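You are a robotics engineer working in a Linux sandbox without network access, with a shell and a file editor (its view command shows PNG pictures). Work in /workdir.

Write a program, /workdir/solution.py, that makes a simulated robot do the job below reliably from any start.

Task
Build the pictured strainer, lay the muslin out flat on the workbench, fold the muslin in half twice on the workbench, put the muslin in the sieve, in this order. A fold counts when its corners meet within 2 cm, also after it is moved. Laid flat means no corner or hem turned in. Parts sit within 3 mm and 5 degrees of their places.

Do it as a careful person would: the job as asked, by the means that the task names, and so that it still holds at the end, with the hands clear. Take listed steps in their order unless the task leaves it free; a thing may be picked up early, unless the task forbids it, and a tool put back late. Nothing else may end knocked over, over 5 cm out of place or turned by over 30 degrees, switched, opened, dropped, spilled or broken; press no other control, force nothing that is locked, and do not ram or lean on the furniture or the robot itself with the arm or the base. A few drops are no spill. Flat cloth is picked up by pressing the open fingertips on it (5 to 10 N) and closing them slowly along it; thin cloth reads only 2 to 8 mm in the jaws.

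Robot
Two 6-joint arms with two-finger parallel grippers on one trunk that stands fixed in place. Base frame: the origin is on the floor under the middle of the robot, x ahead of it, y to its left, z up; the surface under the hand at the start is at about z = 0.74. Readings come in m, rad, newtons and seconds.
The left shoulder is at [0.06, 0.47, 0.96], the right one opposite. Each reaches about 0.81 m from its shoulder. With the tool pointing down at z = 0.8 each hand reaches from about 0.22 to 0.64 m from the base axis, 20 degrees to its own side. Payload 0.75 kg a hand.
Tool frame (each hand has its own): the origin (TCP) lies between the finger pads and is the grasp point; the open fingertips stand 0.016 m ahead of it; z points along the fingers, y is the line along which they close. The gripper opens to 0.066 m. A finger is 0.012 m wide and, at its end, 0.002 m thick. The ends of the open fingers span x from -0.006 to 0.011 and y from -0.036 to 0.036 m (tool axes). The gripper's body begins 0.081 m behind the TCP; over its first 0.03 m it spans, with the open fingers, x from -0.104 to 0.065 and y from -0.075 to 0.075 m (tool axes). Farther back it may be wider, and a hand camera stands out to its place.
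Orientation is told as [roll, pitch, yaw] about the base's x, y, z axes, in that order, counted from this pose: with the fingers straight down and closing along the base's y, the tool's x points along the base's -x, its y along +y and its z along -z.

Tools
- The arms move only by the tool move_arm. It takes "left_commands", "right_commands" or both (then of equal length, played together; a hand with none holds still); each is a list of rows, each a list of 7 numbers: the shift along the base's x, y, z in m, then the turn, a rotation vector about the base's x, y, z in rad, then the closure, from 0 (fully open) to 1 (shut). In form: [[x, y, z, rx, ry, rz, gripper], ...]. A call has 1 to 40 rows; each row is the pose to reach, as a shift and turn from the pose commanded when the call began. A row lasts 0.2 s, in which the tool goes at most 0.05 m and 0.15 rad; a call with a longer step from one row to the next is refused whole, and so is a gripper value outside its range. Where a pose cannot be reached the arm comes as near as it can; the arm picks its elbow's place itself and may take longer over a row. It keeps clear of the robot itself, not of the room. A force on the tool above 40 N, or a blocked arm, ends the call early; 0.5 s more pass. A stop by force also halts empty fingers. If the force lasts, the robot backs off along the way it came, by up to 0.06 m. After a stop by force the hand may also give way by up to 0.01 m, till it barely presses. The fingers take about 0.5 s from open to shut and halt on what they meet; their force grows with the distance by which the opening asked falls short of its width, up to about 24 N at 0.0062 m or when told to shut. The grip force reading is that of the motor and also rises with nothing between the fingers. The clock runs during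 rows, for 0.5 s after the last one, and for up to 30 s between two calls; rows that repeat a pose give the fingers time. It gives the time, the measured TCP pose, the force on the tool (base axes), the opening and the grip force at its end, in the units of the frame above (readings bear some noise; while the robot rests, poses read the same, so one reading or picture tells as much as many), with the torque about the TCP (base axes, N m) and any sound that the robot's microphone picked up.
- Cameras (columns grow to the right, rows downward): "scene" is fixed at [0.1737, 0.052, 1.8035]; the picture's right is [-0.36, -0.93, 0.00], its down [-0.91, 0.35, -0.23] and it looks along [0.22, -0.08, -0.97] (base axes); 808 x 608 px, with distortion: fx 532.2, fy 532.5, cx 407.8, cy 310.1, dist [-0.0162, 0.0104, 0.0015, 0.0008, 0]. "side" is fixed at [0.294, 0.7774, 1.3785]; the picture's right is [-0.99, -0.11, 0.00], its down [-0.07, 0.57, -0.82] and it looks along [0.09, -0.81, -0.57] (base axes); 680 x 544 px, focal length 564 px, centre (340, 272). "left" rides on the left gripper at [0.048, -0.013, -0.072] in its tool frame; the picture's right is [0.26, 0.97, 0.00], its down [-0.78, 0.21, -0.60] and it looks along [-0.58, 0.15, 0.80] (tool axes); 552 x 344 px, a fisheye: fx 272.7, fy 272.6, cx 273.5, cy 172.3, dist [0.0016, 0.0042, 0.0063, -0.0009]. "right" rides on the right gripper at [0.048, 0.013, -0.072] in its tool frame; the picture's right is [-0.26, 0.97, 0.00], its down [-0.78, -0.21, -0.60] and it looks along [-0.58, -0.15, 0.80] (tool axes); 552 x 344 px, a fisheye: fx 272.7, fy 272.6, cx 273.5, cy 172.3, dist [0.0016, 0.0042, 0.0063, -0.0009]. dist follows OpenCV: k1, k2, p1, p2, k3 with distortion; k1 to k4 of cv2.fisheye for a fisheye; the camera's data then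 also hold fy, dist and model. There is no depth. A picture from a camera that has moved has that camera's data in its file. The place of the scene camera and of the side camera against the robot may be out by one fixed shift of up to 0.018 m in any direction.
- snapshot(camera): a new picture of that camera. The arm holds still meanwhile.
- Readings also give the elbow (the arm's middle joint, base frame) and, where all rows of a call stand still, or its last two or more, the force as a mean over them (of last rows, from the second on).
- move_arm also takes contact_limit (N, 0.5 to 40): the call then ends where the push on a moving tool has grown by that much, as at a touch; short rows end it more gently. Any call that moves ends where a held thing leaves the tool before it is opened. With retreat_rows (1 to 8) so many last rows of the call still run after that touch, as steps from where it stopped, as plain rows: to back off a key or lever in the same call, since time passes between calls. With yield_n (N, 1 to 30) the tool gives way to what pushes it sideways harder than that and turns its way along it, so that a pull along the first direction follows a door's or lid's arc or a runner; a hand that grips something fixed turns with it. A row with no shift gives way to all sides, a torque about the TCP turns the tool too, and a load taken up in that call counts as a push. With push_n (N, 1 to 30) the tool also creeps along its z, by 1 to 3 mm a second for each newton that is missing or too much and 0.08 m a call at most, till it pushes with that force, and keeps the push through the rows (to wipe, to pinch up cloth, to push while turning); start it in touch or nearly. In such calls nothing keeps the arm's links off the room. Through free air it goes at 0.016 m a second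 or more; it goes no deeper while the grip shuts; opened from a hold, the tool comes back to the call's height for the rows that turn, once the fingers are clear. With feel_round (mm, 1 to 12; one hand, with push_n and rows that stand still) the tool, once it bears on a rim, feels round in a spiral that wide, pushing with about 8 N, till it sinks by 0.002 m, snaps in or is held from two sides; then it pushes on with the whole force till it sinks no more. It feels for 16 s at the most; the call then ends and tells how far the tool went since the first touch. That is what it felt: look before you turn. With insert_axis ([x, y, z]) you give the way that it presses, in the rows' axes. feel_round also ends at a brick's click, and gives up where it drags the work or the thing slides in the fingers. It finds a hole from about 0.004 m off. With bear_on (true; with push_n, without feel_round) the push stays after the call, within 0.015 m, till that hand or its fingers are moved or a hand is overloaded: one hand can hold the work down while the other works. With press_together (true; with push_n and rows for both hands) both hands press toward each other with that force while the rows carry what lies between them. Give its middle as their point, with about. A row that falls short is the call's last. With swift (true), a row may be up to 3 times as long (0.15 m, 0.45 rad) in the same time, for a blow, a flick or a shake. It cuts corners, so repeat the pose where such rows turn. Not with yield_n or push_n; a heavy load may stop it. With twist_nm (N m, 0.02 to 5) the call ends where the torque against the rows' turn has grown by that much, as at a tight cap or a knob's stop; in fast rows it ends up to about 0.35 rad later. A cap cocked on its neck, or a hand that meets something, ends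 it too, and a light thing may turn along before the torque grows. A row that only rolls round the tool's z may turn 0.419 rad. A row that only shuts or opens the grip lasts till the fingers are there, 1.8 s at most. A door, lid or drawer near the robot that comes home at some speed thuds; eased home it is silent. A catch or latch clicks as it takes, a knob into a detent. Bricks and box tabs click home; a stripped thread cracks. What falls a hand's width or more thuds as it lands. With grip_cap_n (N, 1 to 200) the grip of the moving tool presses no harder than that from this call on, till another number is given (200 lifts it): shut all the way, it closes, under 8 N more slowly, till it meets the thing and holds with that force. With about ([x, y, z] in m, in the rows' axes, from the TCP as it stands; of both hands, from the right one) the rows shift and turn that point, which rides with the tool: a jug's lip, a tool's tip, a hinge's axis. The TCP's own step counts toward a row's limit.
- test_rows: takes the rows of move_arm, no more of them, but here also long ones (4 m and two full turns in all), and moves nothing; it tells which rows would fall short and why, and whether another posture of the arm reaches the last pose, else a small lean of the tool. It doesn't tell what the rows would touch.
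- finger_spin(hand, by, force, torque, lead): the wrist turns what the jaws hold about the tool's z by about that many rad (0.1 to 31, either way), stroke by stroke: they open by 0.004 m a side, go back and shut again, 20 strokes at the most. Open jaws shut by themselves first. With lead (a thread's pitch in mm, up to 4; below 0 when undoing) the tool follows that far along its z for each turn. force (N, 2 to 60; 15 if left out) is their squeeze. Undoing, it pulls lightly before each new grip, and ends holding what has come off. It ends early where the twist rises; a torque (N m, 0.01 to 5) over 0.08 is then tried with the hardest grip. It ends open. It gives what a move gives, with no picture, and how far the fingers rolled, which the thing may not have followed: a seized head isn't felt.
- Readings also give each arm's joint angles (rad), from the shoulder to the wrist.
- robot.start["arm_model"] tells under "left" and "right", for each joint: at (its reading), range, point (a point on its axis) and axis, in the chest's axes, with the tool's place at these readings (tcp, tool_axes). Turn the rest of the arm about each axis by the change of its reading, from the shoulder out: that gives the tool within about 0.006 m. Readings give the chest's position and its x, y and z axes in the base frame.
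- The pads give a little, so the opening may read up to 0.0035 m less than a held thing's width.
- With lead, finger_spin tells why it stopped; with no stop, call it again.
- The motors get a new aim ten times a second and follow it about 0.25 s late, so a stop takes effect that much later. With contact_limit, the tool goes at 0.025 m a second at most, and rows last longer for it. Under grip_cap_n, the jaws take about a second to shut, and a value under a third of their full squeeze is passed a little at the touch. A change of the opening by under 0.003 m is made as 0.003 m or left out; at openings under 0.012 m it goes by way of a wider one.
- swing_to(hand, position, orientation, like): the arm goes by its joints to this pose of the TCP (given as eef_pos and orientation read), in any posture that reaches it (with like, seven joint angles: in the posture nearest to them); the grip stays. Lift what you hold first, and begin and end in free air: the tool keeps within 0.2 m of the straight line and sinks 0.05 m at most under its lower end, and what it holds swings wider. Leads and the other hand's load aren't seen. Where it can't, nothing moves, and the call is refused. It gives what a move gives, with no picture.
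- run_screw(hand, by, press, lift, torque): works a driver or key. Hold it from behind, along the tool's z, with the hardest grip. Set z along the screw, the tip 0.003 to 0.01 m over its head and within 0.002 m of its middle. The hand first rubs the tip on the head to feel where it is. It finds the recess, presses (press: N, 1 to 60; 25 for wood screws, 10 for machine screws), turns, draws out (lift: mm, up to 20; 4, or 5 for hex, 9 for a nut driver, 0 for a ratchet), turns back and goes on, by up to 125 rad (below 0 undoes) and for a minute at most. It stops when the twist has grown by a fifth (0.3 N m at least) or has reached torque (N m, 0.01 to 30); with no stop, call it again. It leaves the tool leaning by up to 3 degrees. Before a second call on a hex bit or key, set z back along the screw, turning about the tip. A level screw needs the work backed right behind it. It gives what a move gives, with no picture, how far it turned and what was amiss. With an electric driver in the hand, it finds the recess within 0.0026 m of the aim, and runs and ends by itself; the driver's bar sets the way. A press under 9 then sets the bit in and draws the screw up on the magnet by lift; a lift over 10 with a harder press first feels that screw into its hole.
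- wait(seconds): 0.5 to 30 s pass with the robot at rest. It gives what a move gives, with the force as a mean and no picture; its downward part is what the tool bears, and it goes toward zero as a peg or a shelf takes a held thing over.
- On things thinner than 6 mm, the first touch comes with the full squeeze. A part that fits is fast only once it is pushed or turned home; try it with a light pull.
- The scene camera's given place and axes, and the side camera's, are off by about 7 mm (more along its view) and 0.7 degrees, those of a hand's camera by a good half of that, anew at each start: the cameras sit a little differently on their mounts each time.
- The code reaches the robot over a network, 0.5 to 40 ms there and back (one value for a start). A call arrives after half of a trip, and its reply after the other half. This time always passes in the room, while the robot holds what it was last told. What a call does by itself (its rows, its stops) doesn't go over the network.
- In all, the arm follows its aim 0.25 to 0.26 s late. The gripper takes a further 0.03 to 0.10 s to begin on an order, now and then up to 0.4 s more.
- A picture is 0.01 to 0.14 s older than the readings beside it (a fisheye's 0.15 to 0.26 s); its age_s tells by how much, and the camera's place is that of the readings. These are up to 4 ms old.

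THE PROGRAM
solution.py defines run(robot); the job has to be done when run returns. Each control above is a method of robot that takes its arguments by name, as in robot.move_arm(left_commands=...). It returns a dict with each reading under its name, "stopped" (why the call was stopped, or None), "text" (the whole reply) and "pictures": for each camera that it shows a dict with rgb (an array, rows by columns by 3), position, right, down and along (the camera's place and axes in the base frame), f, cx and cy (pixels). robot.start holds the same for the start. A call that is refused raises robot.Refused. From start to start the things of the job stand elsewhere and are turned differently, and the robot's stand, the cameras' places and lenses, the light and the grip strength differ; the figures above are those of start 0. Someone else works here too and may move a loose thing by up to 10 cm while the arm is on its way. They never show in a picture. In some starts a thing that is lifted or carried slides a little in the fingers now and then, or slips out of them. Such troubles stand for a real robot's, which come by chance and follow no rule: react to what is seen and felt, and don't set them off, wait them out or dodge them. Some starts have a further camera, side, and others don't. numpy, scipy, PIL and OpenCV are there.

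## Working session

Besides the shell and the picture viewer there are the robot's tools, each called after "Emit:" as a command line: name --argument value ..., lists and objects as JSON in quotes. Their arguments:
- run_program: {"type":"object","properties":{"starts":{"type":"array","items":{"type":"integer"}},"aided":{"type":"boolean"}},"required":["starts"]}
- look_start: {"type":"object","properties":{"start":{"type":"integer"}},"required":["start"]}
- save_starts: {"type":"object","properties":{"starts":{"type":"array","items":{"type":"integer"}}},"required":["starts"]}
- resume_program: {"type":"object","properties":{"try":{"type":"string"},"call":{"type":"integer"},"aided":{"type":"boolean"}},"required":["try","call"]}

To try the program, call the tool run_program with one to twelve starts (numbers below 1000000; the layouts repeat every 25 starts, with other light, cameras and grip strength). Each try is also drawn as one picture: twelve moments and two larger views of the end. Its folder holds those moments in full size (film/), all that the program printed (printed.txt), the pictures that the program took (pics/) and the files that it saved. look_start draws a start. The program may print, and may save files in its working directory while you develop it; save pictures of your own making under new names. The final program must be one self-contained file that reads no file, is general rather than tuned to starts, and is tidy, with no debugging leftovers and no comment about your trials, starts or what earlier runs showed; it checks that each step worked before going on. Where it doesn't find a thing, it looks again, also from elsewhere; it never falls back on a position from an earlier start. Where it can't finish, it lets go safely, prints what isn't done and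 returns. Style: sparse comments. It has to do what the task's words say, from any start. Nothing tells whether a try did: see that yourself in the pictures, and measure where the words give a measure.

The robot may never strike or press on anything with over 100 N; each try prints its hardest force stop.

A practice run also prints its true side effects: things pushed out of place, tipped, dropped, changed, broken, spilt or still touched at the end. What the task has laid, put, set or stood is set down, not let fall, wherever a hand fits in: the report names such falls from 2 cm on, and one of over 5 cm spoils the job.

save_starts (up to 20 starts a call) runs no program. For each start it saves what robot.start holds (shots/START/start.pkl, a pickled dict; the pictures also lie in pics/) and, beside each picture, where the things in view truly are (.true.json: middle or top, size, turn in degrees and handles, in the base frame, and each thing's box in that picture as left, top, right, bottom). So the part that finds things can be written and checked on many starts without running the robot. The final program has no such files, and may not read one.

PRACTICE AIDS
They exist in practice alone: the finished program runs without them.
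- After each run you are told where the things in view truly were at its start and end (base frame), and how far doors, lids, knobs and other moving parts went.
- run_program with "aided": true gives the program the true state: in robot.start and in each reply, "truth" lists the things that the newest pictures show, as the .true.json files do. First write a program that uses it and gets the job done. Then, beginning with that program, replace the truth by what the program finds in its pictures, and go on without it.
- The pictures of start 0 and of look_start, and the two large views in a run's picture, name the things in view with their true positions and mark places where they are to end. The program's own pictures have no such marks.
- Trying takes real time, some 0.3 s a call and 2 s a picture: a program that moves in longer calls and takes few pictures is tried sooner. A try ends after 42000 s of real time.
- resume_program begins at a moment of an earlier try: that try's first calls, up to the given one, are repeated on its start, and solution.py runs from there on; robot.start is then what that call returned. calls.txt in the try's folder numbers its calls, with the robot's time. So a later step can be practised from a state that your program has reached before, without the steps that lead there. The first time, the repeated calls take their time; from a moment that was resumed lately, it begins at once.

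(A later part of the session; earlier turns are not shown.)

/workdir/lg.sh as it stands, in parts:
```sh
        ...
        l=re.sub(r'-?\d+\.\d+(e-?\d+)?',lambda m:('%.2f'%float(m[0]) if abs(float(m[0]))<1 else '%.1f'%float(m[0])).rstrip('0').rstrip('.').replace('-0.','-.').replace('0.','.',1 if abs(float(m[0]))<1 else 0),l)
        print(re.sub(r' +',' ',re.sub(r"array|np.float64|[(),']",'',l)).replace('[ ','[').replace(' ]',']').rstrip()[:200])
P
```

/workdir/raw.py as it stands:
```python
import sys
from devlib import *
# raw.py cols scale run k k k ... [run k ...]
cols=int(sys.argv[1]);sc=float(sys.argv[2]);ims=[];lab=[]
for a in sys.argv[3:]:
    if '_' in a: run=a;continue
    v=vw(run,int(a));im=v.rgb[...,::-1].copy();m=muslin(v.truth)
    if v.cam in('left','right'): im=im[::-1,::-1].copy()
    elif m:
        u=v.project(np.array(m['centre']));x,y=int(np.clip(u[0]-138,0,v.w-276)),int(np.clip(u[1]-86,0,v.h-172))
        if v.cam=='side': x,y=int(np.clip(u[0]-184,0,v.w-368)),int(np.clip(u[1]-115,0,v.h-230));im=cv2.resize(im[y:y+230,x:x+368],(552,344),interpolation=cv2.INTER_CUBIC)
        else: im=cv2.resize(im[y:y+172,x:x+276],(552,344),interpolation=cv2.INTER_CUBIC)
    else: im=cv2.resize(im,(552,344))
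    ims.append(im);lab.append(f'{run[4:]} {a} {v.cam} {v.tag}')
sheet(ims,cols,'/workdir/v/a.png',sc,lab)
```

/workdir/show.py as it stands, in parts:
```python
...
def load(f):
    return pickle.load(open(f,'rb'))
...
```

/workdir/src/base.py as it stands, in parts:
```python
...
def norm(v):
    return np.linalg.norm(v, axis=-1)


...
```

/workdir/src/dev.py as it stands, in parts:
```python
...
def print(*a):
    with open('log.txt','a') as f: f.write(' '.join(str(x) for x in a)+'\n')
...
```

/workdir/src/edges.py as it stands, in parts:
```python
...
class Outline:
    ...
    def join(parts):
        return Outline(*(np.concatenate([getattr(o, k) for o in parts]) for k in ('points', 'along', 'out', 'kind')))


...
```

```bash
cd /workdir; cat src/edges.py src/calib.py
```

```text
RISE, RIDGE, STEP = 0, 1, 2


class Outline:
    """Points on a thing's edges, each with the edge's direction, its outward side and its look."""

    def __init__(self, points, along, out, kind):
        self.points = np.asarray(points, float)
        self.along = np.broadcast_to(along, self.points.shape).astype(float)
        self.out = np.broadcast_to(out, self.points.shape).astype(float)
        self.kind = np.broadcast_to(kind, len(self.points)).copy()

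    def __len__(self):
        return len(self.points)

    def __getitem__(self, keep):
        return Outline(self.points[keep], self.along[keep], self.out[keep], self.kind[keep])

    def moved(self, T):
        return Outline(apply(T, self.points), self.along @ T[:3, :3].T, self.out @ T[:3, :3].T, self.kind)

    @staticmethod
    def join(parts):
        return Outline(*(np.concatenate([getattr(o, k) for o in parts]) for k in ('points', 'along', 'out', 'kind')))


def circle(centre, radius, kind, n=24):
    a = np.arange(n) * 2 * np.pi / n
    out = at(toward(a).T, 0.0)
    return Outline(np.asarray(centre) + radius * out, np.cross(UP, out), out, kind)


def line(a, b, out, kind, n=20):
    a, b = np.asarray(a, float), np.asarray(b, float)
    return Outline(a + ((np.arange(n) + 0.5) / n)[:, None] * (b - a), unit(b - a), out, kind)


def quarter(k):
    return frame(rotz(k * np.pi / 2), np.zeros(3))


def square(half, z, kind, trim=0.0, n=20):
    side = line([half, trim - half, z], [half, half - trim, z], [1, 0, 0], kind, n)
    return Outline.join([side.moved(quarter(k)) for k in range(4)])


def shade(view):
    """The picture in smoothed log colour, so that edges count alike in light and shadow."""
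    if not hasattr(view, 'log'):
        view.log = np.log(cv2.GaussianBlur(view.rgb.astype(np.float32), (0, 0), 0.7) + 24)
    return view.log


def trace(view, T, outline):
    """Pixels and outward picture normals of an outline whose pose in the camera is T."""
    q = apply(T, outline.points)
    px = view.lens(q)
    t = unit(view.lens(q + 1e-3 * outline.along @ T[:3, :3].T) - px)
    n = t[:, ::-1] * [1, -1]
    side = np.sum((view.lens(q + 1e-3 * outline.out @ T[:3, :3].T) - px) * n, -1)
    return px, n * np.where(side < 0, -1, 1)[:, None], view.inside(px, 3) & (q[:, 2] > 0.01)


def response(view, px, n, kind, offsets):
    """How well each offset along the normals looks like the edge's kind."""
    t = n[:, ::-1] * [1, -1]

    def colour(shift):
        where = px[:, None] + (offsets + shift)[None, :, None] * n[:, None]
        return sum(sample(shade(view), where + s * t[:, None]) for s in (-1.0, 0.0, 1.0)) / 3

    step = colour(1.0) - colour(-1.0)
    out = np.where((kind == RISE)[:, None], step[..., :2].mean(-1),
                   np.sqrt(np.mean(step ** 2, -1) + 4 * np.var(step, -1)))
    if np.any(kind == RIDGE):
        mid = colour(0.0)[..., 1:].mean(-1)
        ridge = mid - 0.5 * (colour(-2.2) + colour(2.2))[..., 1:].mean(-1)
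        out = np.where((kind == RIDGE)[:, None], ridge, out)
    return np.maximum(out, 0.0)


def match(view, T, outline, reach, hidden=None):
    """Nearest edges in the picture: the kept model points, their pixels, normals and weights."""
    px, n, ok = trace(view, T, outline)
    if hidden is not None:
        ok &= sample(hidden, px[None])[0] == 0
    if not ok.any():
        return outline.points[ok], px[ok], n[ok], np.zeros(0)
    outline, px, n = outline[ok], px[ok], n[ok]
    offsets = np.arange(-reach - 0.5, reach + 0.51, 0.5)
    r = response(view, px, n, outline.kind, offsets)
    peak = (r[:, 1:-1] >= r[:, :-2]) & (r[:, 1:-1] >= r[:, 2:])
    best = 1 + np.argmax(np.sqrt(r[:, 1:-1]) * peak * np.exp(-0.4 * (offsets[1:-1] / reach) ** 2), 1)
    i = np.arange(len(px))
    a, b, c = r[i, best - 1], r[i, best], r[i, best + 1]
    shift = offsets[best] + 0.25 * np.clip((c - a) / np.maximum(2 * b - a - c, 1e-6), -1, 1)
    weight = np.clip((b - 0.02) / 0.1, 0, 1) * peak.any(1)
    ok = weight > 0
    return outline.points[ok], (px + shift[:, None] * n)[ok], n[ok], weight[ok]


def misfit(view, T, found):
    points, px, n, _ = found
    return np.sum((view.lens(apply(T, points)) - px) * n, -1)


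def nudge(x):
    return frame(rot(x[3:6]), x[:3])


def solve(residual, x, sigma, weight, scale, rounds=4):
    """Robust Gauss-Newton steps with a prior of spread sigma about zero; gives x and its covariance."""
    x, prior = np.array(x, float), np.diag(1 / np.asarray(sigma, float) ** 2)
    for _ in range(rounds):
        r = residual(x)
        J = np.stack([(residual(x + d) - r) / 1e-6 for d in np.eye(len(x)) * 1e-6], -1)
        w = weight / (1 + (r / scale) ** 2) ** 2
        H = J.T @ (J * w[:, None]) + prior
        x -= np.linalg.solve(H, J.T @ (w * r) + prior @ x)
    return x, inv(H)


def refine(sights, x, sigma, reaches=(5, 3, 2)):
    """Fits x to edges. A sight is (view, outline, hidden mask, function of x giving the outline's pose in the camera).

    Gives x, its covariance, and for each sight the matches that agree with the fit.
    """
    for reach in reaches:
        found = [match(view, pose(x), outline, reach, hidden) for view, outline, hidden, pose in sights]

        def residual(y):
            return np.concatenate([misfit(s[0], s[3](y), f) for s, f in zip(sights, found)])

        x, cov = solve(residual, x, sigma, np.concatenate([f[3] for f in found]), 0.4 * reach + 0.2, 3)
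    good = [np.abs(misfit(s[0], s[3](x), f)) < 1.0 for s, f in zip(sights, found)]
    return x, cov, [tuple(a[g] for a in f) for f, g in zip(found, good)]


def sweep(view, poses, outline, hidden=None):
    """Edge scores of an outline for many poses in the camera."""
    if not hasattr(view, 'slopes'):
        soft = cv2.GaussianBlur(shade(view), (0, 0), 1.3)
        grey = soft[..., :2].mean(-1)
        blue = soft[..., 1:].mean(-1)
        ridge = cv2.GaussianBlur(np.maximum(blue - cv2.GaussianBlur(blue, (0, 0), 2.5), 0), (0, 0), 0.8)
        layers = (grey, soft[..., 0] - soft[..., 1], soft[..., 2] - soft[..., 1])
        view.slopes = np.dstack([cv2.Sobel(c, -1, *d) / 4 for c in layers for d in ((1, 0), (0, 1))] + [ridge])
    slopes = view.slopes if hidden is None else view.slopes * (hidden == 0)[..., None]
    slopes = [np.ascontiguousarray(slopes[..., :4]), np.ascontiguousarray(slopes[..., 4:])]
    scores = []
    for k in range(0, len(poses), 500):
        T = np.asarray(poses[k:k + 500])
        turn = T[:, :3, :3].transpose(0, 2, 1)
        q = outline.points @ turn + T[:, None, :3, 3]
        px = view.lens(q)
        n = unit(view.lens(q + 1e-3 * outline.along @ turn) - px)[..., ::-1] * [1, -1]
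        n *= np.sign(np.sum((view.lens(q + 1e-3 * outline.out @ turn) - px) * n, -1))[..., None]
        s = np.dstack([sample(layer, px, cv2.BORDER_CONSTANT) for layer in slopes])
        sx, sy, nx, ny = s[..., 0:6:2], s[..., 1:6:2], n[..., :1], n[..., 1:]
        across, lengthwise = sx * nx + sy * ny, np.abs(sx * ny - sy * nx)
        r = np.where(outline.kind == RISE, across[..., 0] - 0.5 * lengthwise[..., 0], norm(across) - norm(lengthwise))
        r = np.where(outline.kind == RIDGE, 1.5 * s[..., 6], r)
        scores.append(np.clip(r, -0.03, 0.12).mean(1))
    return np.concatenate(scores)


def fingers(view):
    """Mask of the black, colourless parts of the robot in a picture."""
    rgb = cv2.GaussianBlur(view.rgb, (0, 0), 1.0).astype(np.float32)
    top = rgb.max(-1)
    dark = ((top < 85) & (rgb[..., 0] - rgb[..., 2] < 4 + 0.12 * top)).astype(np.uint8)
    labels, n = ndimage.label(cv2.morphologyEx(dark, cv2.MORPH_OPEN, np.ones((3, 3), np.uint8)))
    big = np.bincount(labels.ravel()) > 2500
    big[0] = False
    return cv2.dilate(big[labels].astype(np.uint8), np.ones((9, 9), np.uint8))


BOARD_FROM_STAND = level([-0.035, 0.1205, 0.0])
VANTAGES = [(-0.16, 0.30, 0.24, 0.0), (-0.10, 0.18, 0.31, -0.5), (-0.25, 0.16, 0.26, 0.3), (-0.27, -0.02, 0.33, -0.4),
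            (-0.15, -0.06, 0.27, 0.3), (-0.07, 0.04, 0.36, -0.6), (-0.16, 0.09, 0.25, 0.7), (-0.23, 0.26, 0.36, 0.2)]


def finger_outline(width):
    parts = []
    for s in (-1, 1):
        y, z = s * width / 2, TIP - 0.003
        parts += [line([-0.0019, y, z], [0.0067, y, z], [0, 0, 1], RISE, 10),
                  line([-0.0033, y, z - 0.002], [-0.0094, y, z - 0.036], [-1, 0, 0], RISE, 24),
                  line([0.0082, y - s * 0.0016, z - 0.002], [0.0135, y + s * 0.0067, z - 0.025], [1, 0, 0], RISE, 20)]
    return Outline.join(parts)


def peer(arm, eye, target, turn=0.0):
    """Pose whose camera, at eye or as near to it as the arm gets, has the target just beyond the fingertips."""
    eye = np.array(eye, float)
    for _ in range(30):
        R = rotz(arm.bearing(eye) + turn) @ DOWN
        gaze, want = R @ unit([-0.35, 0.1 * arm.side, 0.93]), unit(target - eye)
        R = rot(unit(np.cross(gaze, want)) * np.arccos(np.clip(gaze @ want, -1, 1))) @ R
        T = frame(R, eye - R @ arm.mount[:3, 3])
        if arm.reaches(T, 0.08):
            break
        eye[:2] -= 0.015 * toward(arm.bearing(eye))
    return T


def resect(view, outline, pose, span):
    """The camera's true pose from an outline whose pose is known, searching over turns of up to span."""
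    hidden, first = fingers(view), inv(view.pose) @ pose
    tilts, rolls = np.arange(-span, span + 1e-6, 0.011), np.arange(-0.66 * span, 0.67 * span, 0.03)
    turns = np.tile(np.eye(4), (len(tilts) ** 2 * len(rolls), 1, 1))
    turns[:, :3, :3] = rot(np.stack(np.meshgrid(tilts, tilts, rolls), -1).reshape(-1, 3))
    first = turns[np.argmax(sweep(view, turns @ first, outline[::2], hidden))] @ first
    x, _, found = refine([(view, outline, hidden, lambda x: nudge(x) @ first)], np.zeros(6), [0.02] * 3 + [0.1] * 3, (6, 4, 3, 2, 2))
    return nudge(x) @ first


def see_fingers(views, arm):
    """Edges of the open fingers in some of the hand's pictures."""
    outline, first = finger_outline(arm.width), inv(arm.nominal)
    r = np.arange(-0.011, 0.0111, 0.001)
    shifts = np.tile(np.eye(4), (len(r) ** 2 * len(r[::2]), 1, 1))
    shifts[:, :3, 3] = np.stack(np.meshgrid(r, r, r[::2]), -1).reshape(-1, 3)
    first = shifts[np.argmax(sum(sweep(view, shifts @ first, outline[::3]) for view in views))] @ first
    sights = [(view, outline, None, lambda x: nudge(x) @ first) for view in views]
    return list(zip(views, refine(sights, np.zeros(6), [0.003] * 3 + [0.006] * 3, (8, 5, 3, 2))[2]))


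class Survey:
    """Fits the joints' errors and the cameras' mounts to what the cameras see of the stand, the board and the fingers."""

    SPREAD = np.r_[np.tile([0.012] * 3 + [0.04] * 3 + [0.003, 0.003, 0.005] + [0.006] * 3, 2),
                   [0.02, 0.02, 0.03] * 2, [0.012] * 3 + [0.013] * 3]

    def __init__(self, rig, scene, stand):
        self.rig, self.x, self.sights = rig, np.zeros(36), []
        board, _ = locate(scene, BOARD_EDGES, flat(stand @ BOARD_FROM_STAND), BOARD, 0, 0)
        self.first, self.nominal = (flat(stand), flat(board)), scene.pose
        for k, outline in enumerate((STAND_EDGES, BOARD_EDGES)):
            self.add(scene, inv(scene.pose) @ self.part(k, self.x), outline, lambda x, k=k: inv(self.scene(x)) @ self.part(k, x))

    def part(self, k, x):
        return level(self.first[k] + x[24 + 3 * k:27 + 3 * k], BOARD)

    def scene(self, x):
        return self.nominal @ nudge(x[30:])

    def own(self, arm, x):
        return x[:12] if arm.side > 0 else x[12:24]

    def mount(self, arm, x):
        return arm.nominal @ nudge(self.own(arm, x)[6:])

    def add(self, view, T, outline, pose):
        found = match(view, T, outline, 1.5, fingers(view))
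        good = np.abs(misfit(view, T, found)) < 1.0
        self.sights.append((view, tuple(a[good] for a in found), pose))

    def observe(self, arm, span):
        """Takes a picture with a hand's camera; gives it if the stand was recognised."""
        view, q = self.rig.look(arm), arm.q
        stand, board = self.part(0, self.x), self.part(1, self.x)
        T = resect(view, Outline.join([STAND_EDGES, BOARD_EDGES.moved(inv(stand) @ board)]), stand, span)
        found = match(view, T, STAND_EDGES, 1.5, fingers(view))
        if np.sum(np.abs(misfit(view, T, found)) < 0.7) < 0.33 * len(STAND_EDGES):
            return None
        for k, outline in enumerate((STAND_EDGES, BOARD_EDGES)):
            self.add(view, T @ inv(stand) @ self.part(k, self.x), outline,
                     lambda x, k=k: inv(arm.fk(q + self.own(arm, x)[:6]) @ self.mount(arm, x)) @ self.part(k, x))
        return view

    def fit(self, rounds):
        def residual(x):
            return np.concatenate([misfit(view, pose(x), found) for view, found, pose in self.sights])

        weight = np.concatenate([found[3] for _, found, _ in self.sights]) / 12
        for scale in (50, 4)[:rounds]:
            self.x, _ = solve(residual, self.x, self.SPREAD, weight, scale, 2)
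        for arm in self.rig.arms:
            arm.errors, arm.mount = self.own(arm, self.x)[:6], self.mount(arm, self.x)
        self.rig.scene_pose = self.scene(self.x)
        return np.median(np.abs(residual(self.x)))

    def calibrate(self, arm):
        views = []
        for u, w, h, turn in VANTAGES:
            stand = self.part(0, self.x)
            eye = apply(stand, [u, w * arm.side, h])
            self.rig.go(arm, peer(arm, eye, apply(stand, [0, 0, 0.02]), turn * arm.side), step=0.048)
            view = self.observe(arm, 0.14 if len(views) < 2 else 0.07)
            if view is not None:
                views.append(view)
                if len(views) < 3:
                    self.fit(1)
        if len(views) < 5:
            return False
        for view, found in see_fingers(views[::2], arm):
            self.sights.append((view, found, lambda x: inv(self.mount(arm, x))))
        return self.fit(2) < 1.5
```

```bash
cd /workdir; cat > t29.py <<'P'
import pickle,glob,sys,numpy as np
for d in sorted(sum((glob.glob(f'/workdir/runs/{a}_start*') for a in sys.argv[1:]),[])):
    last={};out=[]
    for f in sorted(glob.glob(d+'/snap*.pkl')):
        cam,tag,pic,T=pickle.load(open(f,'rb'))
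        st=pic.get('state')
        for t in T:
            if 'centre' not in t or t['name'] in('bamboo leg','muslin','leaflet','workbench'): continue
            c=np.array(t['centre']);n=t['name']
            if sum(x['name']==n and 'centre' in x for x in T)>1: continue
            if n in last and np.linalg.norm(c-last[n][0])>.008 and abs(c[2]-last[n][0][2])<.002 and c[2]<.8 and np.linalg.norm(c-last[n][0])<.12:
                out.append(f"{n} {np.round((c-last[n][0])[:2]*1000).astype(int)} #{last[n][1]}-{f[-7:-4]} {tag}")
            last[n]=c,f[-7:-4]
    if out: print(d[14:],'; '.join(out)[:250])
P
python3 t29.py '01[5-9]' '02*'; for s in 1 3 4 7; do echo == $s; sed -E 's/np.float64//g; s/array//g; s/([0-9]\.[0-9])[0-9]+/\1/g; s/ +/ /g' runs/025_start$s/build.txt | cut -c1-150 | tail -6; done
```

```text
016_start2 basket [ 24 -26] #019-020 state
016_start20 sieve [6 7] #017-018 above; drip stand [11  7] #017-018 above; parts board [8 6] #017-018 above
016_start5 sieve [ 46 -17] #032-033 above; drip stand [112 -24] #032-033 above; parts board [ 81 -38] #032-033 above; drip stand [3 9] #034-035 pinched
022_start11 drip stand [-13 -14] #079-080 laid
022_start16 drip stand [ 15 -25] #067-070 above
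022_start5 drip stand [ 22 -27] #061-064 above; drip stand [13  3] #085-086 above; drip stand [18  2] #087-088 laid
022_start8 drip stand [16 18] #171-172 after
027_start1 sieve [-1 24] #042-043 stroked; drip stand [11 24] #042-043 stroked; parts board [ 5 21] #042-043 stroked; sieve [ 8 40] #048-049 stroked; drip stand [18 59] #048-049 stroked; parts board [14 55] #048-049 stroked
== 1
corner (1, -1) right 0.5 53.8 0.4 -0.6 -2.2e-16
 leg seen 0.6 [ 3.4 2.3 -3.1]
 leg seen 0.8 [ 0.1 -2.2 -1.2 ]
 lost 0.8 0.1
== 3
 hover 23 0.9 0.6 off [ 0.5 -0.0 32.6] held [34.4 0.8 38.1] tilt [-0.1 -0.1] ('TRUE', ([-2.5, -1.5, 32.5]), 1)
 probe [ 2.5 1.7 21.5]
 hover 24 0.9 0.6 off [-3.2 -3.5 33.7] held [36.1 0.8 36.4] tilt [2.5 2.1] ('TRUE', ([-2.5, -2.5, 35.5]), 3)
 hover 25 0.9 0.5 off [ 3.7 0.5 32.6] held [36.1 0.8 36.3] tilt [0.0 0.0] ('TRUE', ([-0.5, -1.5, 33.5]), 0)
 hover 26 0.9 0.4 off [-1.5 -0.5 31.7] held [36.1 0.8 36.4] tilt [-0.0 -0.0] ('TRUE', ([-4.5, -2.5, 32.5]), 0)
 lost 0.9 0.2
== 4
corner (-1, 1) left 0.1 143.4 0.0 -2.2e-16 -2.2e-16
 leg seen 0.8 [ 1.5 1.1 -1.7]
 leg seen 0.9 [ 1.6 0.8 -0.0]
 hover 46 0.8 0.7 off [ 1.4 -2.4 41.1] held [ 1.6 0.7 50.6] tilt [-2.8 1.6] ('TRUE', ([-2.1, -0.7, 39.5]), 3)
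 hover 47 0.8 0.7 off [-1.1 -1.7 29.2] held [ 1.5 0.8 50.6] tilt [0.0 0.0] ('TRUE', ([-2.1, -0.7, 28.5]), 1)
 lost 0.9 0.3
== 7
 hover 31 0.9 0.3 off [ 2.3 0.8 30.7] held [37.9 -0.1 41.0] tilt [-0.0 0.0] ('TRUE', ([-0.6, -1.6, 30.5]), 0)
 hover 32 0.9 0.4 off [-1.7 -0.9 32.4] held [37.9 -0.1 41.0] tilt [-0.0 -0.1] ('TRUE', ([-3.6, -2.5, 32.5]), 0)
 hover 33 0.9 0.4 off [-0.1 4.9 29.2] held [37.8 -0.1 41.0] tilt [0.1 0.2] ('TRUE', ([-1.6, -1.6, 29.5]), 1)
 hover 34 0.9 0.4 off [ 1.7 -4.5 30.9] held [37.8 -0.1 41.1] tilt [-0.1 -0.0] ('TRUE', ([-1.7, -5.6, 31.5]), 0)
 probe [ 3.4 1.0 21.2]
 lost 0.8 0.1
```

```bash
cd /workdir; for s in 1 3 4 7; do ls runs/025_start$s/snap* | tail -1; done; sed -E 's/np.float64//g; s/array//g; s/([0-9]\.[0-9])[0-9]+/\1/g; s/ +/ /g' runs/025_start2/build.txt | grep -A4 "^sieve" | cut -c1-150; python3 raw.py 3 1.0 025_start1 20 025_start4 48 025_start7 33
```

```text
runs/025_start1/snap020.pkl
runs/025_start3/snap027.pkl
runs/025_start4/snap048.pkl
runs/025_start7/snap035.pkl
sieve 0.7 left 0.0 [0. 0.1 0.0] 0 177.6
 seen 0.8 [2.5 2.1 0.7] [-0.2 -0.1 0.2]
 seen 0.3 [-1.3 -0.2 -0.5] [-0.0 -0.0 -0.3 ]
 width 0.0
 watch 58 [97, 82, 16, 0, 174, 37] off [ 0.5 5.8 49.0 ] [-2.0 -0.9 -1.0] ('TRUE', ([ 27.7, 254.8, 24. ]), 0, 0.0, [0.7, 0.7])
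```

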